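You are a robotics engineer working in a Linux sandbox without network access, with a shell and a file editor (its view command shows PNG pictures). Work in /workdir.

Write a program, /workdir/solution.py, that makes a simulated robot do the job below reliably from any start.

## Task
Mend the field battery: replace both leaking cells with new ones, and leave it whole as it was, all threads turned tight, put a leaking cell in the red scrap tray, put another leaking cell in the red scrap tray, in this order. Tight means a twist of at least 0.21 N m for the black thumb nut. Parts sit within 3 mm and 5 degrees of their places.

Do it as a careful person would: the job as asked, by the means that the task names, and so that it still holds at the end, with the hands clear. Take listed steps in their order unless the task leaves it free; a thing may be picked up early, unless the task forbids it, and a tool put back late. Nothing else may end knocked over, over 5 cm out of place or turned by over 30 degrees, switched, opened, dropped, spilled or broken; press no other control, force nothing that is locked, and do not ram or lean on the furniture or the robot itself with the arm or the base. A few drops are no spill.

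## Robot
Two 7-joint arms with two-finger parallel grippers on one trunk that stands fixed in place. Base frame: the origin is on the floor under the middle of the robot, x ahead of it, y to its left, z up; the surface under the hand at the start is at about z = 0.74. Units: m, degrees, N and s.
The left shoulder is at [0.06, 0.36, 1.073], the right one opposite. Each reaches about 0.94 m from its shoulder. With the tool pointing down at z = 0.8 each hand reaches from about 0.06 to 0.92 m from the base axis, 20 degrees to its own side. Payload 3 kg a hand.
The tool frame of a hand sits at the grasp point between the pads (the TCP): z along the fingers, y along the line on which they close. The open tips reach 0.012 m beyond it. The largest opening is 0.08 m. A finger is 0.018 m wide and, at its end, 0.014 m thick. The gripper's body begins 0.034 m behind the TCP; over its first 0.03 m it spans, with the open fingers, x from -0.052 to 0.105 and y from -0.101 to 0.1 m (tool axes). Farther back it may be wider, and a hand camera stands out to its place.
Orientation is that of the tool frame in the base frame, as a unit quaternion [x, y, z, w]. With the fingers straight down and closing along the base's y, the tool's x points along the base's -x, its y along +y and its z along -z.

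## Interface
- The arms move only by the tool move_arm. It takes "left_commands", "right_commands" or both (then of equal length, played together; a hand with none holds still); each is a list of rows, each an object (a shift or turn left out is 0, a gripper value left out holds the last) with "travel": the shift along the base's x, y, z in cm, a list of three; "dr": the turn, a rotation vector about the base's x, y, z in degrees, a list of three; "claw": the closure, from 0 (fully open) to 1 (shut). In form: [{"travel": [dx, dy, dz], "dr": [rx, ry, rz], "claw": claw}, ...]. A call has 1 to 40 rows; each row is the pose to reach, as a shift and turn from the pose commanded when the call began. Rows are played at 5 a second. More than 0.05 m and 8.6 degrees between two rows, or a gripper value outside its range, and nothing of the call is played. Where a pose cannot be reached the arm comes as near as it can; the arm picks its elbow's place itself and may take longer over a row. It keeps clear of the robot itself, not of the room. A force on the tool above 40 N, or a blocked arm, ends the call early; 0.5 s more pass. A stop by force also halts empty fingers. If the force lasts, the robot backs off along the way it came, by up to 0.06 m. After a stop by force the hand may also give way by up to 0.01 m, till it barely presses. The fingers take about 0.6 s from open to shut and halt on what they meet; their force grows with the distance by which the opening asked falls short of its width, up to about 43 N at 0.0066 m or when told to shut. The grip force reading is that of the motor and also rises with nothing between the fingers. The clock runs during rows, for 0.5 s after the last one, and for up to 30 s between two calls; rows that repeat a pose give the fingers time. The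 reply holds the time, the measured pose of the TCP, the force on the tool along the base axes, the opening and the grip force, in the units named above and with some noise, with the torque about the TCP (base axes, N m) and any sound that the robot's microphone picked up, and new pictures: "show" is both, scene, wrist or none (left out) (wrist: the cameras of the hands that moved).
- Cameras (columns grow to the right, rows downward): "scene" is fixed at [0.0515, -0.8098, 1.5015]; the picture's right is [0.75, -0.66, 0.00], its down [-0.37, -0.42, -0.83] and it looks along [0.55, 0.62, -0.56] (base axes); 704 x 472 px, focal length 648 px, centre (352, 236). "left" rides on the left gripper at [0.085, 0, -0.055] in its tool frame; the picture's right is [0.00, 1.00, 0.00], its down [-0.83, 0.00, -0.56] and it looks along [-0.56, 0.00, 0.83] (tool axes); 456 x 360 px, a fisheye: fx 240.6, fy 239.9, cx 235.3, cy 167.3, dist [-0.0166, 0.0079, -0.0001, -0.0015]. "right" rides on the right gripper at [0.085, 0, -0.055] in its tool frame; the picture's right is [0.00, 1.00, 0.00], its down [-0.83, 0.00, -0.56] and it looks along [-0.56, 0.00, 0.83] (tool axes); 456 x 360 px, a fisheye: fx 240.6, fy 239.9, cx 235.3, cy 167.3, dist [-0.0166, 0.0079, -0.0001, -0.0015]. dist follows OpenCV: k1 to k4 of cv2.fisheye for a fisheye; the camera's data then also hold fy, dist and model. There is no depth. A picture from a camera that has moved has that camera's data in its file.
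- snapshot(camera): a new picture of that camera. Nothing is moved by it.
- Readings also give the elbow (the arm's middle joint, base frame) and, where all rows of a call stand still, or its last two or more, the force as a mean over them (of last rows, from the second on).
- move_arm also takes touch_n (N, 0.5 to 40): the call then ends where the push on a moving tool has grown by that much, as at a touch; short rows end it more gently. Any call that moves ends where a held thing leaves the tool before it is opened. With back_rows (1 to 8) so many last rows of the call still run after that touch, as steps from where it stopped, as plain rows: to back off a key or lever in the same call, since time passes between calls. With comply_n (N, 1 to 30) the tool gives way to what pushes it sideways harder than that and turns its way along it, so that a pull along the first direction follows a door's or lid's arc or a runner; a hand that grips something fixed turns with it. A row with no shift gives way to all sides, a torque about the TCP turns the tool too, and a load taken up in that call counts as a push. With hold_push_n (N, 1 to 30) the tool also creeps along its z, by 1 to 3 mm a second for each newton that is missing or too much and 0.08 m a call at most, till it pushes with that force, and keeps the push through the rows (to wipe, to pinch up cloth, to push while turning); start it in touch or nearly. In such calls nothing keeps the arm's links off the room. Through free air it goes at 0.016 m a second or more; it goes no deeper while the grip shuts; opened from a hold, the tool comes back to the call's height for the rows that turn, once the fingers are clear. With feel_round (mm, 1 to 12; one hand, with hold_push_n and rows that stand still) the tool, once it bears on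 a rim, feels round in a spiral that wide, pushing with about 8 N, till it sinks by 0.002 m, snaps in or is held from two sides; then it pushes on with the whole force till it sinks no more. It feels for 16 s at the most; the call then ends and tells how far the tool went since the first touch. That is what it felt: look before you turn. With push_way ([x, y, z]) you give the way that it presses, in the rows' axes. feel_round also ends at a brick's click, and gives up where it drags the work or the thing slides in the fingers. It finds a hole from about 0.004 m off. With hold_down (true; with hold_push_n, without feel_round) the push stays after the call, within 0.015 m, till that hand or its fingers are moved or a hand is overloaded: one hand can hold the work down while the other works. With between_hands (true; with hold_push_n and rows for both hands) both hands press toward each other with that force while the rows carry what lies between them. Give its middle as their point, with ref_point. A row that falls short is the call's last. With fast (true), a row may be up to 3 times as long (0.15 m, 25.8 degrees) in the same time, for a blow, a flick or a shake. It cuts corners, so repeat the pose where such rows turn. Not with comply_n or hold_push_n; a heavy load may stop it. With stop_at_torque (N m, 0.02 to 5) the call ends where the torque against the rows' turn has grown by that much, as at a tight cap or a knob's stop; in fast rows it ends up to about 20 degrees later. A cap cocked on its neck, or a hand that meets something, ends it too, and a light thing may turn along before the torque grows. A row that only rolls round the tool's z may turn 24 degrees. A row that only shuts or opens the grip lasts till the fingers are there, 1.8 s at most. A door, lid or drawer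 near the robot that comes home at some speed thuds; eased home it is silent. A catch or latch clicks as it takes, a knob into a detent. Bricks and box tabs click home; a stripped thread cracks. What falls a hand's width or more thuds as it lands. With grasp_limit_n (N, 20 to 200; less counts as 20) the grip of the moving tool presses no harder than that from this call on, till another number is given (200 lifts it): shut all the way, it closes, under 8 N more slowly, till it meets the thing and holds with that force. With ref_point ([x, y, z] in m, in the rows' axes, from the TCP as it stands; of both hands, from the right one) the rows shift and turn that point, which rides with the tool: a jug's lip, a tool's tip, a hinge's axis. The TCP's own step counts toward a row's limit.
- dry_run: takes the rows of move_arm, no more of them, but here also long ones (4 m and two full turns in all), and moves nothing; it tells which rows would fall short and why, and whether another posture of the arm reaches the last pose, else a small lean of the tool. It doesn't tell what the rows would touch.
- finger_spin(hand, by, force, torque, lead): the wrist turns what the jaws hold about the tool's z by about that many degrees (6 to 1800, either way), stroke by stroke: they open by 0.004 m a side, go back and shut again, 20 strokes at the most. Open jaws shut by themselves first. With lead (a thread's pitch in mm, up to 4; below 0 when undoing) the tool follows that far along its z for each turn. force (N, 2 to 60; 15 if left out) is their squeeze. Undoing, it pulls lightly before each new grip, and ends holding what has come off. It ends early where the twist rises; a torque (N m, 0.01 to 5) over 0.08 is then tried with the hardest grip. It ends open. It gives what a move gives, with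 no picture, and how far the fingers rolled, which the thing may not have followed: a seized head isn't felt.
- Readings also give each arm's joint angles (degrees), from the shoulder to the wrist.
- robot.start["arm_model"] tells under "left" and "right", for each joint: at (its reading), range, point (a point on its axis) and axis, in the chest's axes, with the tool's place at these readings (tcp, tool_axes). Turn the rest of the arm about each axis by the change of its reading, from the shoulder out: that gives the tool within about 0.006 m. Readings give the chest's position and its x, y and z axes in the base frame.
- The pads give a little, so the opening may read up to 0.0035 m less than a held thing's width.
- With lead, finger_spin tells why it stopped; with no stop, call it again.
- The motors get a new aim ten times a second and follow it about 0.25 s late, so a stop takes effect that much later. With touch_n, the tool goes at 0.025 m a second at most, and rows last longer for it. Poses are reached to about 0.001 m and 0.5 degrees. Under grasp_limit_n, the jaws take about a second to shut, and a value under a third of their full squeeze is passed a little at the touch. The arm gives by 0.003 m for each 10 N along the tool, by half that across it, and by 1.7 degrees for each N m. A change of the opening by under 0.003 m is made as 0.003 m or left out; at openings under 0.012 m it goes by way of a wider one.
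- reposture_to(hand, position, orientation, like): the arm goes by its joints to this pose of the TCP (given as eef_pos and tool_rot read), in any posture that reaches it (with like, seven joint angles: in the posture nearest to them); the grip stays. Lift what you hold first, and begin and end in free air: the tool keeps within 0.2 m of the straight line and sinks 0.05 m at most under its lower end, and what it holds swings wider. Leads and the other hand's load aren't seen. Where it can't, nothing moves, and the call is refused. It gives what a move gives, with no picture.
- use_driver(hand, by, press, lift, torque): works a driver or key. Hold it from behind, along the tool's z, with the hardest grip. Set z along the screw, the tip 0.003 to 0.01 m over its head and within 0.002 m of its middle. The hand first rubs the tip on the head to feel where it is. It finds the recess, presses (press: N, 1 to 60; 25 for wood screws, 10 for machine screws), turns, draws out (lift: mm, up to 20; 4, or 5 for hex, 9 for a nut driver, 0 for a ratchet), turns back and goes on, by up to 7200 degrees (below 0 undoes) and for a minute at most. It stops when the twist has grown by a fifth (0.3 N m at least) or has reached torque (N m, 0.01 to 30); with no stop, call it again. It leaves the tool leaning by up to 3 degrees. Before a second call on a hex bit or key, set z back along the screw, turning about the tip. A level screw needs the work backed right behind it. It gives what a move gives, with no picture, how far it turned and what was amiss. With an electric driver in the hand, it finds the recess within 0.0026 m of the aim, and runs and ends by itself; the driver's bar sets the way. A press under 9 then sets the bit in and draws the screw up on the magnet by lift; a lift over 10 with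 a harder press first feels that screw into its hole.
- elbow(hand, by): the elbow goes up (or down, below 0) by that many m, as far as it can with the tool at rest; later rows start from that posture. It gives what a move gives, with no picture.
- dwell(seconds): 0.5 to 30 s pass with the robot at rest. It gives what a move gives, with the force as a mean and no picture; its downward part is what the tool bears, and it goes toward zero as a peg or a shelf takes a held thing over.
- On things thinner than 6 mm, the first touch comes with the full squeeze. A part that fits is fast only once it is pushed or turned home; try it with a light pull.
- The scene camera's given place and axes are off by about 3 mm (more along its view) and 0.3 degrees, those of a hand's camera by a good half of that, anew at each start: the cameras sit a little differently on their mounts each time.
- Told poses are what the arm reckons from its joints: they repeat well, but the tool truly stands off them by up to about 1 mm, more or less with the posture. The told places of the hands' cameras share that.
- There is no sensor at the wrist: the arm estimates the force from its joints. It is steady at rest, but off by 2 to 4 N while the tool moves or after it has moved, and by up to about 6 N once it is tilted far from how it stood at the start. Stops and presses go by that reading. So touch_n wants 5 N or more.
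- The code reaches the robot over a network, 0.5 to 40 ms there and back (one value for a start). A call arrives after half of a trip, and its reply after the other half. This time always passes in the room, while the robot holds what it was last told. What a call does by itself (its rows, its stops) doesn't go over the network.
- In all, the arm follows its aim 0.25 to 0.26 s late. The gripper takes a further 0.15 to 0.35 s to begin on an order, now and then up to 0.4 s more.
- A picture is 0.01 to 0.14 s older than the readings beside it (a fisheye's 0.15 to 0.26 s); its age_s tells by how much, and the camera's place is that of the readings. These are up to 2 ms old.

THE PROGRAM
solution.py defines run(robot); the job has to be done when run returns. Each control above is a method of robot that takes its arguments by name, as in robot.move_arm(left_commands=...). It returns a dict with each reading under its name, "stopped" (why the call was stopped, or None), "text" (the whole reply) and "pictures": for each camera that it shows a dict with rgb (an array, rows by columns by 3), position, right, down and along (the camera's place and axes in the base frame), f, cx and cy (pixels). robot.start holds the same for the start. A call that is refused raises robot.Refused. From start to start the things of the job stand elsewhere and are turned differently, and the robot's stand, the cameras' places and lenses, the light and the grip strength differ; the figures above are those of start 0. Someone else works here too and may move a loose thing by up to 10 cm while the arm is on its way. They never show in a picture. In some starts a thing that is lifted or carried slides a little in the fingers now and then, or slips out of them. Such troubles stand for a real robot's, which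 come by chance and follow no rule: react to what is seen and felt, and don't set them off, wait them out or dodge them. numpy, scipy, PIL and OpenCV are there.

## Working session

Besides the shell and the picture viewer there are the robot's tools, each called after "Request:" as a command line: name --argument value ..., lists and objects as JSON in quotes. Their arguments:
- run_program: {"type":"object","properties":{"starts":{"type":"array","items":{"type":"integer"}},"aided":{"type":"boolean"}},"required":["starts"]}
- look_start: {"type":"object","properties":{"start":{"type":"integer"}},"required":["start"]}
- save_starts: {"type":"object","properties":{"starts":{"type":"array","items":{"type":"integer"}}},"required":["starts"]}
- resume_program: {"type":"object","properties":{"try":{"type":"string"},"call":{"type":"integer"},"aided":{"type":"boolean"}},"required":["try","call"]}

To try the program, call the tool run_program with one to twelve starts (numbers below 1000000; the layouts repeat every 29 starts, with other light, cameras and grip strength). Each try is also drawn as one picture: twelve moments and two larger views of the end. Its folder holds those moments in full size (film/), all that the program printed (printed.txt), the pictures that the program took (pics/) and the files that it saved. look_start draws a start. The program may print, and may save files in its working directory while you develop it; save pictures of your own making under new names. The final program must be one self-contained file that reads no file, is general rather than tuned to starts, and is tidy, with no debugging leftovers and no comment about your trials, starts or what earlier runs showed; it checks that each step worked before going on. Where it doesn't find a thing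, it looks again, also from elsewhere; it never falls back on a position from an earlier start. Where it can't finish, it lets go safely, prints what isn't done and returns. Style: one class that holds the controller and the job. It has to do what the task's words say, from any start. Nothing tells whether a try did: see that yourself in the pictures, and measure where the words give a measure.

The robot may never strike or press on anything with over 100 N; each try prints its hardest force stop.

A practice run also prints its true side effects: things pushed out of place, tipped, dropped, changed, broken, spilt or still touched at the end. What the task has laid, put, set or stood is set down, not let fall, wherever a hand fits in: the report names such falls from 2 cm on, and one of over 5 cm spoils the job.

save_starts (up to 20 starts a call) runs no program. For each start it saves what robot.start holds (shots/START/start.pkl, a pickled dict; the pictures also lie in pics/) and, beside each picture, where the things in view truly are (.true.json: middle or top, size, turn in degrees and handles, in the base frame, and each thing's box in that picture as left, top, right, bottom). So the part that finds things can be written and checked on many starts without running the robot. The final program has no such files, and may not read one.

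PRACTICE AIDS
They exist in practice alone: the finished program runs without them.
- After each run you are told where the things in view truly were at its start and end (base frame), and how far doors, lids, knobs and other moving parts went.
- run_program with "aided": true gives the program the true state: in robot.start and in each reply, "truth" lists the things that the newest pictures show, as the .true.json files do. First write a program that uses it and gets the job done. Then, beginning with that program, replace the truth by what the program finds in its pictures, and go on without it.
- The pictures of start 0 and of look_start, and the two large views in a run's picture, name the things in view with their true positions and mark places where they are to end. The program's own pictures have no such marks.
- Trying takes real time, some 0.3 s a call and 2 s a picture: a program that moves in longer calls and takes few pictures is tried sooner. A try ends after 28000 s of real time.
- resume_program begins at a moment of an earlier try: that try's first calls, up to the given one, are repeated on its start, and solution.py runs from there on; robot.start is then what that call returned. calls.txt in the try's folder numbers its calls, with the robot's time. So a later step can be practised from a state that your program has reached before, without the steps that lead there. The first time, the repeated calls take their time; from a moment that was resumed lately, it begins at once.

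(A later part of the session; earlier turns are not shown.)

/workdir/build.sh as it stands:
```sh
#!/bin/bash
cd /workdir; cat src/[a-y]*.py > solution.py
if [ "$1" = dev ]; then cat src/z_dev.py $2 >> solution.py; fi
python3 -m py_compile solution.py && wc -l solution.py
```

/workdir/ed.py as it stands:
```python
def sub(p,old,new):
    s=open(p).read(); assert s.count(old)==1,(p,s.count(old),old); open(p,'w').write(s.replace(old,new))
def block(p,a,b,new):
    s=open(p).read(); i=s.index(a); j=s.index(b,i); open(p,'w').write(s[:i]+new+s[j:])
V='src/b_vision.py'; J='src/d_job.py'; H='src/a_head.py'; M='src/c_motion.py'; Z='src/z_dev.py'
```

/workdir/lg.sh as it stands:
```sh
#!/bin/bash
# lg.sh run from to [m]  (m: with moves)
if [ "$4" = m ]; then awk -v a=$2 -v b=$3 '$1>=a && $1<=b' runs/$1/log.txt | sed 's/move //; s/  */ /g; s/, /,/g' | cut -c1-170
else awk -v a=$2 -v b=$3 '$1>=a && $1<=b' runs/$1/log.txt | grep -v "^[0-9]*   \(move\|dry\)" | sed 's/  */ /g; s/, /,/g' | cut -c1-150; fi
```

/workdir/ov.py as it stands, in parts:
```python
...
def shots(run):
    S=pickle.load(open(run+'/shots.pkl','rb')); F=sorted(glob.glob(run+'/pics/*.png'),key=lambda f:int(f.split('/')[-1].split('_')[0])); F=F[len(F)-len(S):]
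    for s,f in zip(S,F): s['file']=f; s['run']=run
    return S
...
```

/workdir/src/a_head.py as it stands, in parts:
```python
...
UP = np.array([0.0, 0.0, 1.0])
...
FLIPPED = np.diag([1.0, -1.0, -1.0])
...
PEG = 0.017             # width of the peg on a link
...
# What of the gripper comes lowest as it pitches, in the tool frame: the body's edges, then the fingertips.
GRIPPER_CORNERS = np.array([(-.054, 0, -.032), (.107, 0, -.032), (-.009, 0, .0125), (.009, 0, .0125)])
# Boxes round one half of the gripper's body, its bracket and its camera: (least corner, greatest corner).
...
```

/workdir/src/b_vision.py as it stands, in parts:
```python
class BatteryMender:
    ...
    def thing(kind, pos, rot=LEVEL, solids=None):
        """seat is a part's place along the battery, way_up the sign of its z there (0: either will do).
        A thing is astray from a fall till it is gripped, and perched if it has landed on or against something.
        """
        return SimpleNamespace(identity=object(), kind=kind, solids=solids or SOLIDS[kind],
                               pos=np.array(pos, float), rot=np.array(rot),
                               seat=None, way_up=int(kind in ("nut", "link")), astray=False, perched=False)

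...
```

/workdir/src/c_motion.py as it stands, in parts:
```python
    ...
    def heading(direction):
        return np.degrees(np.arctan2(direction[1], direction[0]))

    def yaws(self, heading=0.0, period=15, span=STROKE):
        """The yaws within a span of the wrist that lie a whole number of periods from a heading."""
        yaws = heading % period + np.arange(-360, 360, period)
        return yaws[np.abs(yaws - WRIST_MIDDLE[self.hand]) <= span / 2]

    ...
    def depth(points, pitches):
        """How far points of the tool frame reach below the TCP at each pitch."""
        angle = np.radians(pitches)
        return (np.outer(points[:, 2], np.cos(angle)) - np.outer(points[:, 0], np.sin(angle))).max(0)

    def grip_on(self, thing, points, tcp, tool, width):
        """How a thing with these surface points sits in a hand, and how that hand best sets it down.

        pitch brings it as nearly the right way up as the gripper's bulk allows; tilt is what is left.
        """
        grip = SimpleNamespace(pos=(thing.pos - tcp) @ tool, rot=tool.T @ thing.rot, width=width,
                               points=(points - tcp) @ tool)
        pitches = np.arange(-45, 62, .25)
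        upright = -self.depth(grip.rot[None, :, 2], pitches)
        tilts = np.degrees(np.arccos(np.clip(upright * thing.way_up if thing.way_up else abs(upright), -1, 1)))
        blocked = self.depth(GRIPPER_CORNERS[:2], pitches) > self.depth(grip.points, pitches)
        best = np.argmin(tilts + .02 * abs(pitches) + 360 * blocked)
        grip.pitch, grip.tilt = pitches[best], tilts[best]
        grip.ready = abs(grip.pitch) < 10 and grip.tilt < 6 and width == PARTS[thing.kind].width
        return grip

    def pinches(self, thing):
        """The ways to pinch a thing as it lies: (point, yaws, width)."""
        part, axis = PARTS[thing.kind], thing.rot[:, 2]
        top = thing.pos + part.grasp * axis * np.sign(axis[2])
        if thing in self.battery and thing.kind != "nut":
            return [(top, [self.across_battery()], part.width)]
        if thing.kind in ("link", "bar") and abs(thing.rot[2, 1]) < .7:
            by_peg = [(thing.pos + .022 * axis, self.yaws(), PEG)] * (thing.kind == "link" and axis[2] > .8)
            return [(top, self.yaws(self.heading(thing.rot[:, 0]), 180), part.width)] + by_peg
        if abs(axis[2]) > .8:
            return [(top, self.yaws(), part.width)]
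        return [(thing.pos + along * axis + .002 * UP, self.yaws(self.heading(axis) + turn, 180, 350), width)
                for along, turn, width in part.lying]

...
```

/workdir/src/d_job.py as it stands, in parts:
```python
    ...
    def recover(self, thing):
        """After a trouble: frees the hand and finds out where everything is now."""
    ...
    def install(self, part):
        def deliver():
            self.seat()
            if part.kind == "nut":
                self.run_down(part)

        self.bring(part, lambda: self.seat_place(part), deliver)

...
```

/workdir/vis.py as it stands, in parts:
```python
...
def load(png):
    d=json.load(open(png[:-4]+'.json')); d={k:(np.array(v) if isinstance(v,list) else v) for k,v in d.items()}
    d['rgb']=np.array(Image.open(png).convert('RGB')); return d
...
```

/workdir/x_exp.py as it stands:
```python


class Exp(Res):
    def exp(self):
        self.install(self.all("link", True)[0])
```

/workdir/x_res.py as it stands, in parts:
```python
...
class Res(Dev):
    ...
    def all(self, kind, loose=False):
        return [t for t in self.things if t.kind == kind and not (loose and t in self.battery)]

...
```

Request:
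resume_program --try "runs/025_start24" --call 488 --aided true

```text
start 24: the program ran to its end; ended at 730 s after 0 calls; force stops 0; side effects: none; picture: runs/033_start24/film.png
truly, at the start (base frame, m): blue dry cell middle [0.685, 0.115, 0.778], turned -90.0 degrees; blue dry cell middle [0.685, 0.069, 0.778], turned -90.0 degrees; blue dry cell middle [0.811, -0.284, 0.77], turned -133.0 degrees; blue dry cell middle [0.643, -0.266, 0.776], turned -79.0 degrees; blue dry cell middle [0.685, -0.069, 0.778], turned -90.0 degrees; blue dry cell middle [0.685, -0.115, 0.778], turned -90.0 degrees; yellow cell link middle [0.685, 0.092, 0.819], turned -90.0 degrees; yellow cell link middle [0.685, 0.0, 0.819], turned -90.0 degrees; yellow cell link middle [0.685, -0.092, 0.819], turned -90.0 degrees; clamp bar middle [0.685, 0.0, 0.82], turned -90.0 degrees; black thumb nut middle [0.685, 0.16, 0.833], turned -90.0 degrees; black thumb nut middle [0.685, -0.16, 0.833], turned -90.0 degrees; leaking cell middle [0.685, 0.023, 0.778], turned -90.0 degrees; leaking cell middle [0.685, -0.023, 0.778], turned -90.0 degrees; cells scrap top [0.693, 0.302, 0.744], turned -54.0 degrees; red scrap tray middle [0.693, 0.302, 0.76], turned -54.0 degrees
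truly, at the end (base frame, m): blue dry cell middle [0.685, 0.115, 0.778], turned -90.0 degrees; blue dry cell middle [0.685, 0.069, 0.778], turned -90.0 degrees; blue dry cell middle [0.685, 0.023, 0.778], turned -148.0 degrees; blue dry cell middle [0.685, -0.024, 0.778], turned -50.0 degrees; blue dry cell middle [0.685, -0.069, 0.778], turned -90.0 degrees; blue dry cell middle [0.685, -0.115, 0.778], turned -90.0 degrees; yellow cell link middle [0.685, 0.092, 0.819], turned -90.0 degrees; yellow cell link middle [0.555, 0.115, 0.758], turned -74.0 degrees; yellow cell link middle [0.684, -0.092, 0.819], turned -90.0 degrees; clamp bar middle [0.513, -0.048, 0.746], turned -90.0 degrees; black thumb nut middle [0.594, 0.155, 0.748], turned -36.0 degrees; black thumb nut middle [0.592, -0.144, 0.748], turned -130.0 degrees; leaking cell middle [0.593, 0.449, 0.77], turned -90.0 degrees; leaking cell middle [0.527, 0.353, 0.77], turned -37.0 degrees; cells scrap top [0.693, 0.302, 0.744], turned -54.0 degrees; spare cell block middle [0.648, -0.297, 0.755], turned -79.0 degrees
n choose_grasp
    t0 = time.process_time(); g = super().choose_grasp(thing)
                                  ~~~~~~~~~~~~~~~~~~~~^^^^^^^
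  File "solution.py", line 789, in choose_grasp
    for point, yaws, width in self.pinches(thing):
                              ~~~~~~~~~~~~^^^^^^^
  File "solution.py", line 776, in pinches
    by_peg = [(thing.pos + .022 * axis, self.yaws(), PEG)] * (thing.kind == "link" and axis[2] > .8)
             ~~~~~~~~~~~~~~~~~~~~~~~~~~~~~~~~~~~~~~~~~~~~~~^~~~~~~~~~~~~~~~~~~~~~~~~~~~~~~~~~~~~~~~~
TypeError: can't multiply sequence by non-int of type 'numpy.bool'
```

```bash
cd /workdir && ./lg.sh 033_start24 0 100 | grep -v "look\|search.*False\|fit holder" | cut -c1-130; ./lg.sh 025_start21 410 450 | grep -v "look\|fit \(leak\|tray\|nut\|bar\)" | cut -c1-130; python3 - <<'E'
import pickle
S=pickle.load(open('/workdir/runs/025_start21/shots.pkl','rb'))
last=None
for k,s in enumerate(S):
    T=[(t['centre'],t['yaw'],t['tilt']) for t in s['truth'] or [] if 'link' in t['name'] and t['centre'][0]>.5 and t['centre'][1]<0]
    if T and (last is None or abs(T[0][0][0]-last[0][0][0])>.002 or abs(T[0][0][2]-last[0][0][2])>.002): print(k,s['n'],T); last=T
E
```

```text
0 take link [right] t729.7
0 Traceback (most recent call last):
412 fit new cell 0.76 at [0.682,-0.1853,0.775] h0.0 up -1.0 moved [0.0,0.8,-0.9] err [1.0,1.7,-1.0] tilt 180
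412 search new cell False 0.72 [0.682,-0.1853,0.775] up -1.00 err [1.0,1.7,-1.0] tilt 180 0.2s
415 fit new cell 0.71 at [0.6818,-0.1849,0.7758] h0.0 up -1.0 moved [0.1,0.2,0.7] err [0.8,1.1,-1.2] tilt 180
417 seat new cell [right] t624.0
418 DROP new cell at [-0.001,-0.023,0.17] from battery
419 !! seat: the new cell slipped out of the fingers
419 recover new cell [right] t626.9
445 fit holder 0.50 at [0.5846,0.0503,0.74] h90.4 up 1.0 moved [-1.7,-0.6,0.0] 
445 fit link 0.72 at [0.7354,0.1296,0.7465] h90.1 up 1.0 moved [-2.4,0.6,0.0] err [-0.6,1.6,-0.0] tilt 0
445 fit new cell 0.71 at [0.5037,-0.0955,0.7701] h0.0 up 1.0 moved [1.8,-1.8,0.8] err [0.7,-0.5,0.1] tilt 0
445 fit new cell 0.14 at [0.5851,0.027,0.7778] h90.3 up -1.0 moved [0.4,-0.3,-0.5] err [1.1,46.0,-0.2] tilt 0
445 seated new cell False err [1.7,47.3,111.2] tilt 0
445 search new cell True 0.63 [0.671,-0.006,0.7565] up 0.00 err [-0.0,0.0,-0.5] tilt 90 4.7s
445 take new cell [right] t660.9
447 grasp [14.0,2.0,2.0] [189.0,-20.0,0.0] w0.0328 o0.057 easy False merit 0.027 0.8s
450 fit new cell 0.52 at [0.6709,-0.0061,0.7565] h-81.4 up 0.0 moved [-0.1,-0.2,0.0] err [-0.1,-0.1,-0.5] tilt 90
450 search new cell False 0.51 [0.6709,-0.0061,0.7565] up 0.00 err [-0.1,-0.1,-0.5] tilt 90 0.3s
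0 5 [([0.585, -0.042, 0.819], -90.0, 0)]
92 425 [([0.647, -0.068, 0.759], -79.0, 149)]
```

```bash
cd /workdir && python3 - <<'E'
from ed import *
block(M,'            by_peg = [','        if abs(axis[2]) > .8:','''            yaws = self.yaws(self.heading(thing.rot[:, 0]), 180, 350)
            if thing.kind == "link" and axis[2] < 0:    # held near one end, it can be tipped over the other
                return [(thing.pos + along * thing.rot[:, 0] + .004 * UP, yaws, part.width) for along in (-.03, .03)]
            by_peg = [(thing.pos + .022 * axis, self.yaws(), PEG)] if thing.kind == "link" else []
            return [(top, yaws, part.width)] + by_peg
''')
sub(M,'pitches = np.arange(-45, 62, .25)','pitches = np.arange(-70, 70, .25)')
sub(H,'GRIPPER_CORNERS = np.array([(-.054, 0, -.032), (.107, 0, -.032), (-.009, 0, .0125), (.009, 0, .0125)])','''GRIPPER_CORNERS = np.array([(-.054, 0, -.036), (.092, 0, -.032), (.107, 0, -.048),
                            (-.009, 0, .0125), (.009, 0, .0125)])''')
sub(M,'self.depth(GRIPPER_CORNERS[:2], pitches)','self.depth(GRIPPER_CORNERS[:-2], pitches)')
E
grep -n "GRIPPER_CORNERS" src/*.py | cut -c1-150; ./build.sh dev "x_res.py x_exp.py"
```

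```text
src/a_head.py:84:GRIPPER_CORNERS = np.array([(-.054, 0, -.036), (.092, 0, -.032), (.107, 0, -.048),
src/c_motion.py:88:        points = GRIPPER_CORNERS
src/c_motion.py:183:        blocked = self.depth(GRIPPER_CORNERS[:-2], pitches) > self.depth(grip.points, pitches)
src/c_motion.py:215:                    if tcp[2] - self.depth(GRIPPER_CORNERS, pitch)[0] < BENCH:
src/d_job.py:165:        middle = bar.pos + .005 * way - self.tool(angles) @ GRIPPER_CORNERS[-1]
1599 solution.py
```

Request:
resume_program --try "runs/025_start24" --call 488 --aided true

```text
start 24: the program ran to its end; ended at 816 s after 64 calls; force stops 0; side effects: none; picture: runs/034_start24/film.png
truly, at the start (base frame, m): blue dry cell middle [0.685, 0.115, 0.778], turned -90.0 degrees; blue dry cell middle [0.685, 0.069, 0.778], turned -90.0 degrees; blue dry cell middle [0.811, -0.284, 0.77], turned -133.0 degrees; blue dry cell middle [0.643, -0.266, 0.776], turned -79.0 degrees; blue dry cell middle [0.685, -0.069, 0.778], turned -90.0 degrees; blue dry cell middle [0.685, -0.115, 0.778], turned -90.0 degrees; yellow cell link middle [0.685, 0.092, 0.819], turned -90.0 degrees; yellow cell link middle [0.685, 0.0, 0.819], turned -90.0 degrees; yellow cell link middle [0.685, -0.092, 0.819], turned -90.0 degrees; clamp bar middle [0.685, 0.0, 0.82], turned -90.0 degrees; black thumb nut middle [0.685, 0.16, 0.833], turned -90.0 degrees; black thumb nut middle [0.685, -0.16, 0.833], turned -90.0 degrees; leaking cell middle [0.685, 0.023, 0.778], turned -90.0 degrees; leaking cell middle [0.685, -0.023, 0.778], turned -90.0 degrees; cells scrap top [0.693, 0.302, 0.744], turned -54.0 degrees; red scrap tray middle [0.693, 0.302, 0.76], turned -54.0 degrees
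truly, at the end (base frame, m): blue dry cell middle [0.685, 0.115, 0.778], turned -90.0 degrees; blue dry cell middle [0.685, 0.069, 0.778], turned -90.0 degrees; blue dry cell middle [0.685, 0.023, 0.778], turned -148.0 degrees; blue dry cell middle [0.685, -0.024, 0.778], turned -50.0 degrees; blue dry cell middle [0.685, -0.069, 0.778], turned -90.0 degrees; blue dry cell middle [0.685, -0.115, 0.778], turned -90.0 degrees; yellow cell link middle [0.685, 0.092, 0.819], turned -90.0 degrees; yellow cell link middle [0.685, 0.0, 0.819], turned 90.0 degrees; yellow cell link middle [0.684, -0.092, 0.819], turned -90.0 degrees; clamp bar middle [0.513, -0.048, 0.746], turned -90.0 degrees; black thumb nut middle [0.594, 0.155, 0.748], turned -36.0 degrees; black thumb nut middle [0.592, -0.144, 0.748], turned -130.0 degrees; leaking cell middle [0.593, 0.449, 0.77], turned -90.0 degrees; leaking cell middle [0.527, 0.353, 0.77], turned -37.0 degrees; cells scrap top [0.693, 0.302, 0.744], turned -54.0 degrees; cell holder middle [0.685, 0.0, 0.789], turned -90.0 degrees
```

```bash
cd /workdir && ./lg.sh 034_start24 0 100 | grep -v "look\|search.*False\|fit holder" | cut -c1-130; python3 mkres.py runs/025_start21 99
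cat > x_exp.py <<'E'


class Exp(Res):
    def exp(self):
        cell = [t for t in self.all("new cell", True) if t.seat is not None][0]
        cell.pos, cell.rot = np.array([.584, .027, .889]), FLIPPED
        self.recover(cell)
        print(len(self.knocked_off))
        self.install(cell)
E
./build.sh dev "x_res.py x_exp.py"
```

```text
0 take link [right] t729.7
1 grasp [0.0,0.0,22.0] [0.0,0.0,0.0] w0.017 o0.041 gap 0.016 easy False merit 0.049 3.4s
4 fit link 0.81 at [0.5543,0.116,0.7465] h105.6 up 1.0 moved [0.1,-0.1,0.0] err [-0.7,1.0,0.0] tilt 0
7 fit link 0.73 at [0.5541,0.1161,0.7465] h105.8 up 1.0 moved [-0.2,0.2,0.0] err [-0.9,1.1,0.0] tilt 0
10 fit link 0.71 at [0.5543,0.1161,0.7465] h105.8 up 1.0 moved [0.2,0.1,0.0] err [-0.7,0.1,0.0] tilt 0
12 park link [right] t748.1
15 grip link 0.48 [-0.7,0.1,22.6] pitch 0.2 tilt 0.0 err [0.1,-0.1,0.0] tilt 0
20 fit link 0.69 at [0.5769,-0.3514,0.7465] h151.1 up 1.0 moved [0.4,0.7,0.0] err [-0.1,0.6,-0.0] tilt 0
20 take link [right] t761.2
22 grasp [0.0,0.0,22.0] [45.0,0.0,0.0] w0.017 o0.041 gap 0.031 easy False merit 0.060 0.1s
25 fit link 0.84 at [0.5764,-0.3519,0.7465] h150.2 up 1.0 moved [-0.5,-0.5,0.0] err [-0.6,0.1,-0.0] tilt 0
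28 fit link 0.75 at [0.5764,-0.352,0.7465] h150.7 up 1.0 moved [0.0,-0.0,0.0] err [-0.6,0.0,-0.0] tilt 0
31 fit link 0.63 at [0.5764,-0.3507,0.7473] h150.6 up 1.0 moved [0.5,0.7,0.8] err [0.4,0.3,0.8] tilt 0
33 park link [right] t774.6
36 grip link 0.53 [-1.0,0.4,22.2] pitch -2.5 tilt 0.1 err [0.3,1.3,0.7] tilt 0
41 fit link 0.65 at [0.544,-0.3526,0.7465] h151.7 up 1.0 moved [-0.7,-1.0,0.0] err [0.0,0.4,-0.0] tilt 0
41 take link [right] t784.9
43 grasp [0.0,0.0,7.0] [-28.0,0.0,0.0] w0.0418 o0.066 gap 0.018 easy True merit 0.068 0.1s
46 fit link 0.83 at [0.5431,-0.3529,0.7465] h150.8 up 1.0 moved [-1.0,-0.3,0.0] err [-0.9,0.1,-0.0] tilt 0
49 fit link 0.67 at [0.544,-0.3533,0.7465] h150.8 up 1.0 moved [1.0,-0.3,0.0] err [0.0,-0.3,-0.0] tilt 0
52 fit link 0.64 at [0.5436,-0.3539,0.7463] h150.8 up 1.0 moved [-0.2,-0.2,-0.2] err [-0.4,0.1,-0.2] tilt 0
54 seat link [right] t801.4
56 grip link 0.58 [0.1,-0.5,6.9] pitch 0.0 tilt 0.0 err [0.4,-0.2,0.9] tilt 0
59 grip link 0.55 [-0.0,-0.5,7.3] pitch 0.0 tilt 0.0 err [0.2,0.6,-0.1] tilt 0
64 fit link 0.60 at [0.6855,0.0013,0.8075] h-90.6 up 1.0 moved [0.3,-0.3,0.0] err [0.5,1.3,-0.0] tilt 0
call 445 held None
1603 solution.py
```

Request:
resume_program --try "runs/025_start21" --call 419 --aided true

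```text
start 21: the program ran to its end; ended at 1278 s after 452 calls; force stops 0; side effects: none; picture: runs/035_start21/film.png
truly, at the start (base frame, m): blue dry cell middle [0.585, 0.165, 0.778], turned -90.0 degrees; blue dry cell middle [0.585, 0.119, 0.778], turned -90.0 degrees; blue dry cell middle [0.503, -0.095, 0.77], turned -121.0 degrees; blue dry cell middle [0.682, -0.188, 0.776], turned -81.0 degrees; blue dry cell middle [0.585, -0.019, 0.778], turned -90.0 degrees; blue dry cell middle [0.585, -0.065, 0.778], turned -90.0 degrees; yellow cell link middle [0.585, 0.142, 0.819], turned -90.0 degrees; yellow cell link middle [0.585, 0.05, 0.819], turned -90.0 degrees; yellow cell link middle [0.585, -0.042, 0.819], turned -90.0 degrees; clamp bar middle [0.585, 0.05, 0.82], turned -90.0 degrees; black thumb nut middle [0.585, 0.21, 0.833], turned -90.0 degrees; black thumb nut middle [0.585, -0.11, 0.833], turned -90.0 degrees; leaking cell middle [0.585, 0.073, 0.778], turned -90.0 degrees; leaking cell middle [0.585, 0.027, 0.778], turned -90.0 degrees; cells scrap top [0.493, 0.331, 0.744], turned -79.0 degrees; red scrap tray middle [0.493, 0.331, 0.76], turned -79.0 degrees
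truly, at the end (base frame, m): blue dry cell middle [0.585, 0.165, 0.778], turned -90.0 degrees; blue dry cell middle [0.585, 0.119, 0.778], turned -90.0 degrees; blue dry cell middle [0.503, -0.095, 0.77], turned -121.0 degrees; blue dry cell middle [0.373, -0.227, 0.77], turned 17.0 degrees; blue dry cell middle [0.584, -0.019, 0.778], turned -90.0 degrees; blue dry cell middle [0.585, -0.065, 0.778], turned -90.0 degrees; yellow cell link middle [0.585, 0.142, 0.819], turned -90.0 degrees; yellow cell link middle [0.736, 0.128, 0.758], turned -90.0 degrees; yellow cell link middle [0.724, -0.044, 0.756], turned -78.0 degrees; clamp bar middle [0.401, 0.049, 0.746], turned -90.0 degrees; black thumb nut middle [0.479, 0.127, 0.748], turned -102.0 degrees; black thumb nut middle [0.515, -0.25, 0.748], turned -166.0 degrees; leaking cell middle [0.353, 0.432, 0.77], turned -90.0 degrees; leaking cell middle [0.465, 0.481, 0.77], turned -90.0 degrees; cells scrap top [0.493, 0.331, 0.744], turned -79.0 degrees; cell holder middle [0.585, 0.05, 0.789], turned -90.0 degrees
1
Trouble: the link is not where it was.
Trouble: something is in the way to the link.
Trouble: something is in the way to the link.
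Trouble: something is in the way to the link.
Trouble: something is in the way to the link.
Trouble: the fingers missed the link.
Trouble: something is in the way to the link.
Trouble: something is in the way to the link.
Trouble: something is in the way to the link.
Trouble: something is in the way to the link.
Trouble: the fingers missed the link.
Trouble: something is in the way to the link.
1224, in persist
    if step():
       ~~~~^^
  File "solution.py", line 1247, in step
    self.install(self.knocked_off.pop())
    ~~~~~~~~~~~~^^^^^^^^^^^^^^^^^^^^^^^^
  File "solution.py", line 1258, in install
    self.bring(part, lambda: self.seat_place(part), deliver)
    ~~~~~~~~~~^^^^^^^^^^^^^^^^^^^^^^^^^^^^^^^^^^^^^^^^^^^^^^
  File "solution.py", line 1250, in bring
    self.persist(thing, step)
    ~~~~~~~~~~~~^^^^^^^^^^^^^
  File "solution.py", line 1229, in persist
    raise TimeoutError(f"the {thing.kind} could not be put in place")
TimeoutError: the link could not be put in place
```

```bash
cd /workdir && ./lg.sh 035_start21 0 260 | grep -v "look\|search.*False\|fit \(holder\|leak\|nut\|bar\|tray\|new\)\|^[0-9]* take\|recover\|seated" | cut -c1-130 | head -60
```

```text
26 fit link 0.70 at [0.7369,0.1283,0.7465] h90.2 up 1.0 moved [-0.9,-0.8,0.0] err [0.9,0.3,-0.0] tilt 0
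26 search new cell True 0.61 [0.6709,-0.0066,0.7565] up 0.00 err [-0.1,-0.6,-0.5] tilt 90 3.8s
26 fit link 0.01 at [0.5842,-0.0401,0.8093] h90.3 up 1.0 moved [-0.9,1.8,1.8] err [-62.8,27.9,61.8] tilt 149
26 search link True 0.38 [0.6539,-0.0712,0.7465] up 1.00 err [6.9,-3.2,-1.0] tilt 149 3.9s
26 fit link 0.78 at [0.5846,0.1421,0.8075] h90.4 up 1.0 moved [0.3,0.0,-0.0] err [-0.6,0.1,-0.0] tilt 0
29 grasp [14.0,2.0,2.0] [188.0,-15.0,0.0] w0.0328 o0.057 gap 0.004 easy False merit 0.020 1.1s
40 park new cell [right] t690.1
45 grip new cell 0.84 [-12.9,-0.2,5.4] pitch 69.8 tilt 5.3 err [-1.0,-0.1,-0.9] tilt 173
52 grasp [0.0,0.0,22.0] [-15.0,20.0,0.0] w0.017 o0.041 gap 0.013 easy False merit 0.041 2.1s
55 fit link 0.36 at [0.6541,-0.0735,0.7465] h94.7 up 1.0 moved [0.2,-2.2,0.0] err [7.1,-5.5,-1.0] tilt 149
58 fit link 0.24 at [0.6541,-0.0738,0.7465] h95.4 up 1.0 moved [-0.0,-0.3,0.0] err [2.1,-11.8,2.0] tilt 122
58 search link True 0.39 [0.6591,-0.0686,0.761] up -0.00 err [-3.9,-3.4,5.0] tilt 122 0.2s
60 grasp [-18.0,5.0,6.0] [-16.0,10.0,0.0] w0.017 o0.041 gap 0.002 easy False merit -0.011 0.2s
63 fit link 0.06 at [0.6591,-0.0695,0.761] h-105.7 up -0.0 moved [-0.1,-0.9,0.0] err [-7.0,-5.3,5.0] tilt 120
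63 !! take: the link is not where it was
88 fit link 0.67 at [0.7365,0.128,0.7465] h89.4 up 1.0 moved [-0.4,-0.3,0.0] err [0.5,-0.0,-0.0] tilt 0
88 search link True 0.69 PERCHED [0.6645,-0.0592,0.7607] up -0.47 err [-0.4,-0.6,-0.7] tilt 120 3.6s
88 fit link 0.74 at [0.5855,0.1419,0.8082] h89.8 up 1.0 moved [0.1,-0.4,0.7] err [0.5,-0.3,0.7] tilt 0
90 grasp [-16.0,-4.0,-3.0] [13.0,30.0,0.0] w0.017 o0.041 gap 0.002 easy False merit -0.066 0.1s
93 fit link 0.77 at [0.665,-0.0596,0.7612] h104.9 up -0.5 moved [0.6,-0.4,0.5] err [0.2,-1.0,-0.3] tilt 120
96 fit link 0.53 at [0.6638,-0.0588,0.7678] h105.5 up -0.4 moved [-1.2,0.8,6.6] err [-5.1,-1.3,6.7] tilt 120
98 grasp [-16.0,-4.0,-6.0] [14.0,30.0,0.0] w0.017 o0.041 gap 0.005 easy False merit -0.057 0.2s
101 fit link 0.68 at [0.6666,-0.0589,0.768] h104.9 up -0.5 moved [2.8,-0.1,0.2] err [-2.2,-1.3,6.5] tilt 120
104 fit link 0.65 at [0.6681,-0.0591,0.7637] h104.9 up -0.5 moved [1.5,-0.2,-4.3] err [-0.6,-1.4,2.0] tilt 120
105 !! take: something is in the way to the link
131 fit link 0.68 at [0.737,0.1284,0.7465] h89.1 up 1.0 moved [0.5,0.4,0.0] err [1.0,0.4,-0.0] tilt 0
131 search link True 0.72 PERCHED [0.6862,-0.0528,0.758] up -0.43 err [-0.9,-0.1,-3.0] tilt 120 3.7s
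131 fit link 0.75 at [0.5857,0.1423,0.8081] h89.6 up 1.0 moved [0.1,-0.2,0.6] err [0.8,0.1,0.6] tilt 0
133 grasp [-17.0,-4.0,-2.0] [193.0,5.0,0.0] w0.017 o0.041 gap 0.010 easy False merit -0.046 0.1s
136 fit link 0.78 at [0.6859,-0.0524,0.7574] h102.6 up -0.5 moved [-0.3,0.4,-0.6] err [-1.1,0.3,-3.8] tilt 120
138 !! take: something is in the way to the link
164 fit link 0.68 at [0.7365,0.129,0.7465] h89.6 up 1.0 moved [-0.6,0.6,0.0] err [0.5,1.0,-0.0] tilt 0
164 search link True 0.71 PERCHED [0.6881,-0.053,0.7592] up -0.44 err [0.0,-0.2,-1.9] tilt 120 3.5s
166 grasp [-17.0,-4.0,-2.0] [192.0,-10.0,0.0] w0.017 o0.041 gap 0.018 easy False merit -0.057 0.1s
169 fit link 0.88 at [0.6867,-0.0525,0.7581] h102.6 up -0.5 moved [-1.3,0.4,-1.1] err [-1.2,0.2,-3.2] tilt 120
171 !! take: something is in the way to the link
197 fit link 0.68 at [0.7364,0.1294,0.7465] h89.0 up 1.0 moved [-0.0,0.4,0.0] err [0.4,1.4,-0.0] tilt 0
197 search link True 0.76 PERCHED [0.6889,-0.0524,0.7596] up -0.45 err [-0.1,-0.6,-1.5] tilt 120 3.7s
199 grasp [-17.0,-4.0,-2.0] [192.0,10.0,0.0] w0.017 o0.041 gap 0.008 easy False merit -0.064 0.1s
202 fit link 0.79 at [0.6879,-0.0515,0.7575] h102.4 up -0.5 moved [-1.1,0.9,-2.1] err [-1.0,0.3,-4.0] tilt 120
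204 !! take: something is in the way to the link
230 fit link 0.67 at [0.736,0.1296,0.7465] h89.3 up 1.0 moved [-0.4,0.2,0.0] err [-0.0,1.6,-0.0] tilt 0
230 search link True 0.72 PERCHED [0.6895,-0.0517,0.7601] up -0.44 err [0.4,0.1,-1.0] tilt 120 3.5s
233 grasp [-17.0,-4.0,-2.0] [12.0,20.0,0.0] w0.017 o0.041 gap 0.005 easy False merit -0.067 0.1s
236 fit link 0.78 at [0.6893,-0.0523,0.7592] h102.0 up -0.5 moved [-0.1,-0.6,-0.9] err [0.4,-0.5,-2.2] tilt 120
239 fit link 0.46 at [0.6878,-0.0525,0.7671] h102.2 up -0.5 moved [-1.5,-0.2,8.0] err [-5.8,-1.7,5.2] tilt 120
242 grasp [-16.0,-4.0,-8.0] [12.0,20.0,0.0] w0.017 o0.041 gap 0.005 easy False merit -0.070 0.2s
245 fit link 0.58 at [0.6912,-0.0522,0.7659] h101.7 up -0.5 moved [3.3,0.4,-1.3] err [-2.7,-1.2,4.4] tilt 120
248 fit link 0.59 at [0.6928,-0.0516,0.7642] h102.1 up -0.5 moved [1.6,0.5,-1.7] err [-3.0,-1.8,2.5] tilt 120
250 !! take: the fingers missed the link
```

```bash
cd /workdir && cat build.sh && wc -l src/*.py && cat src/a_head.py
```

```text
#!/bin/bash
cd /workdir; cat src/[a-y]*.py > solution.py
if [ "$1" = dev ]; then cat src/z_dev.py $2 >> solution.py; fi
python3 -m py_compile solution.py && wc -l solution.py
  108 src/a_head.py
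  473 src/b_vision.py
  286 src/c_motion.py
  576 src/d_job.py
  117 src/z_dev.py
 1560 total
"""Mends the field battery: swaps its two leaking cells for new ones and scraps them."""
from itertools import product
from types import SimpleNamespace

import cv2
import numpy as np
from scipy import ndimage
from scipy.spatial import cKDTree
from scipy.spatial.transform import Rotation

BENCH = 0.74
UP = np.array([0.0, 0.0, 1.0])
LEVEL = np.eye(3)
FLIPPED = np.diag([1.0, -1.0, -1.0])
ON_SIDE = np.array([[1.0, 0.0, 0.0], [0.0, 0.0, -1.0], [0.0, 1.0, 0.0]])
TOOL_DOWN = np.diag([-1.0, 1.0, -1.0])
SIDES = {"left": 1, "right": -1}

# A solid is an upright prism in its thing's own frame:
# (x, y, half length, half width, corner radius, bottom, top). A cell's z points to its plus end.
STUDS = (-.16, .16)
LINKS = (-.092, 0, .092)
POCKETS = (-.115, -.069, -.023, .023, .069, .115)
BAND = 0.0117           # where a new cell's orange band begins
PEG = 0.017             # width of the peg on a link
CAN = (0, 0, .0154, .0154, .0154, -.031, .0292)
SOLIDS = {
    "new cell": [(0, 0, .0167, .0167, .0167, *ends) for ends in ((-.0296, BAND), (BAND, .0279))] + [CAN],
    "leaking cell": [(0, 0, .0167, .0167, .0167, -.0296, .0279), CAN],
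    "nut": [(0, 0, .0145, .0145, .0145, -.002, .0075), (0, 0, .009, .009, .009, -.0075, -.002)],
    "link": [(0, 0, .0452, .0212, .0125, -.0063, .0063),
             (0, 0, .0085, .0085, .0085, .0065, .027),
             (0, 0, .0067, .0067, .0067, .029, .0295)],
    "bar": [(0, 0, .175, .0149, .007, -.0058, .0058)],
    "holder": [(0, 0, .18, .028, .006, .003, .0324)]
              + [(x, 0, .004, .004, .004, .032, .094) for x in STUDS]
              + [(x, 0, .003, .003, .003, .094, .098) for x in STUDS],
    "tray": [(0, 0, .065, .055, .008, -.019, .02)],
}
# A mark is a circle on a face: (x, z, radius, the side it faces).
MARKS = {
    "nut": [(0, side * .0075, .004, side) for side in (-1, 1)],
    "link": [(x, .0065, .003, 1) for x in (-.023, .023)],
    "bar": [(x, side * .006, radius, side) for side in (-1, 1)
            for radius, places in ((.0055, STUDS), (.0103, LINKS)) for x in places],
    "holder": [(x, .0324, radius, 1) for x in POCKETS for radius in (.0185, .0225)],
}
# The ways a thing can lie on the bench: (orientation, height of its origin, headings to try).
ANY_WAY, HALF_WAY = range(0, 360, 15), range(0, 180, 10)
RESTS = {
    "new cell": [(LEVEL, .033, [0]), (FLIPPED, .033, [0]), (ON_SIDE, .0165, ANY_WAY)],
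    "leaking cell": [(LEVEL, .0305, [0]), (FLIPPED, .0305, [0]), (ON_SIDE, .0165, HALF_WAY)],
    "nut": [(LEVEL, .0075, [0]), (FLIPPED, .0075, [0]), (ON_SIDE, .0148, ANY_WAY)],
    "link": [(LEVEL, .0065, HALF_WAY), (ON_SIDE, .021, ANY_WAY)],
    "bar": [(LEVEL, .006, range(0, 180, 3))],
    "holder": [(LEVEL, 0, range(0, 180, 4))],
    "tray": [(LEVEL, .02, HALF_WAY)],
}
# Per part: its width in the fingers, how far above its origin they take it, the height of its
# origin when seated, how far it sinks from where it can first catch on its way there, and the
# pinches for when it lies on its side: (how far along its axis, yaw from that axis, width).
CELL = SimpleNamespace(width=.0328, grasp=.022, seat=.0383, sink=.024,
                       lying=[(along, 0, .0328) for along in (-.014, 0, .014)] + [(0, 90, .0605)])
PARTS = {
    "new cell": CELL,
    "leaking cell": CELL,
    "link": SimpleNamespace(width=.0418, grasp=.007, seat=.0675, sink=.013, lying=[(.019, 0, PEG)]),
    "bar": SimpleNamespace(width=.0298, grasp=.0082, seat=.08, sink=.024, lying=[(0, 90, .012)]),
    "nut": SimpleNamespace(width=.0293, grasp=.0065, seat=.101, sink=.0045, lying=[(.003, 0, .0293)]),
}
# How the aim of the bar is varied from try to try: (along the battery, across it, degrees).
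NUDGES = np.array([(0, 0, 0), (1, 0, 0), (-1, 0, 0), (0, 0, 1), (0, 0, -1), (0, 1, 0), (0, -1, 0)]) * (.0012, .001, .35)
NUT_HOME = 0.0935       # height of a nut that bears on the bar
THREAD_PITCH = 0.00125
STROKE = 260            # degrees that the wrist turns a nut in one go
TIGHT = 0.3             # N m; leaves a margin over the 0.21 asked for
TRAY_FLOOR = -0.016     # from the tray's origin

SHOULDER = np.array([.06, .36])
REACH = 0.8
SAFE_HEIGHT = BENCH + 0.12      # all on the bench that has to be passed over is lower
WRIST_MIDDLE = {"left": -70, "right": 70}       # the yaw in the middle of each wrist's range
# What of the gripper comes lowest as it pitches, in the tool frame: the body's edges, then the fingertips.
GRIPPER_CORNERS = np.array([(-.054, 0, -.036), (.092, 0, -.032), (.107, 0, -.048),
                            (-.009, 0, .0125), (.009, 0, .0125)])
# Boxes round one half of the gripper's body, its bracket and its camera: (least corner, greatest corner).
GRIPPER_BODY = [[(-.024, -1, -1), (.024, .102, -.034)], [(-.034, -1, -1), (.034, .102, -.047)],
                [(-.054, -1, -1), (.06, .028, -.043)], [(.06, -1, -1), (.106, .035, -.035)]]
OPEN = 0.08
FULL_GRIP = 200
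MOST_ROWS = 40
# Where a hand looks over the bench from: (x, y to its own side, z, pitch).
OUTLOOKS = [(.5, .22, 1.08, 20), (.64, .26, 1.02, 0)]
MORE_OUTLOOKS = [(.42, .02, 1.04, 20), (.73, .08, .98, 0), (.7, .42, .98, 0), (.48, .5, 1.04, 20)]

# Colour classes of a pixel, as bits.
BARE, BLUE, GREY, DARK, WARM, YELLOW, RED = (1 << bit for bit in range(7))
PAINT = {"new cell": BLUE, "leaking cell": WARM, "nut": DARK, "link": YELLOW, "bar": GREY,
         "holder": DARK | GREY | BLUE | WARM, "tray": RED}
LEAST_PROOF, SURE_PROOF, GOOD_PROOF = 0.3, 0.5, 0.7
PERCHED_DOUBT = 0.08    # a pose that is free in every way has to fit better by this much

# The bench is mapped on this grid of points.
GRID_STEP = 0.008
GRID = np.stack(np.meshgrid(np.arange(.16, 1.05, GRID_STEP), np.arange(-.8, .8, GRID_STEP), BENCH,
                            indexing="ij"), -1)[:, :, 0]
```

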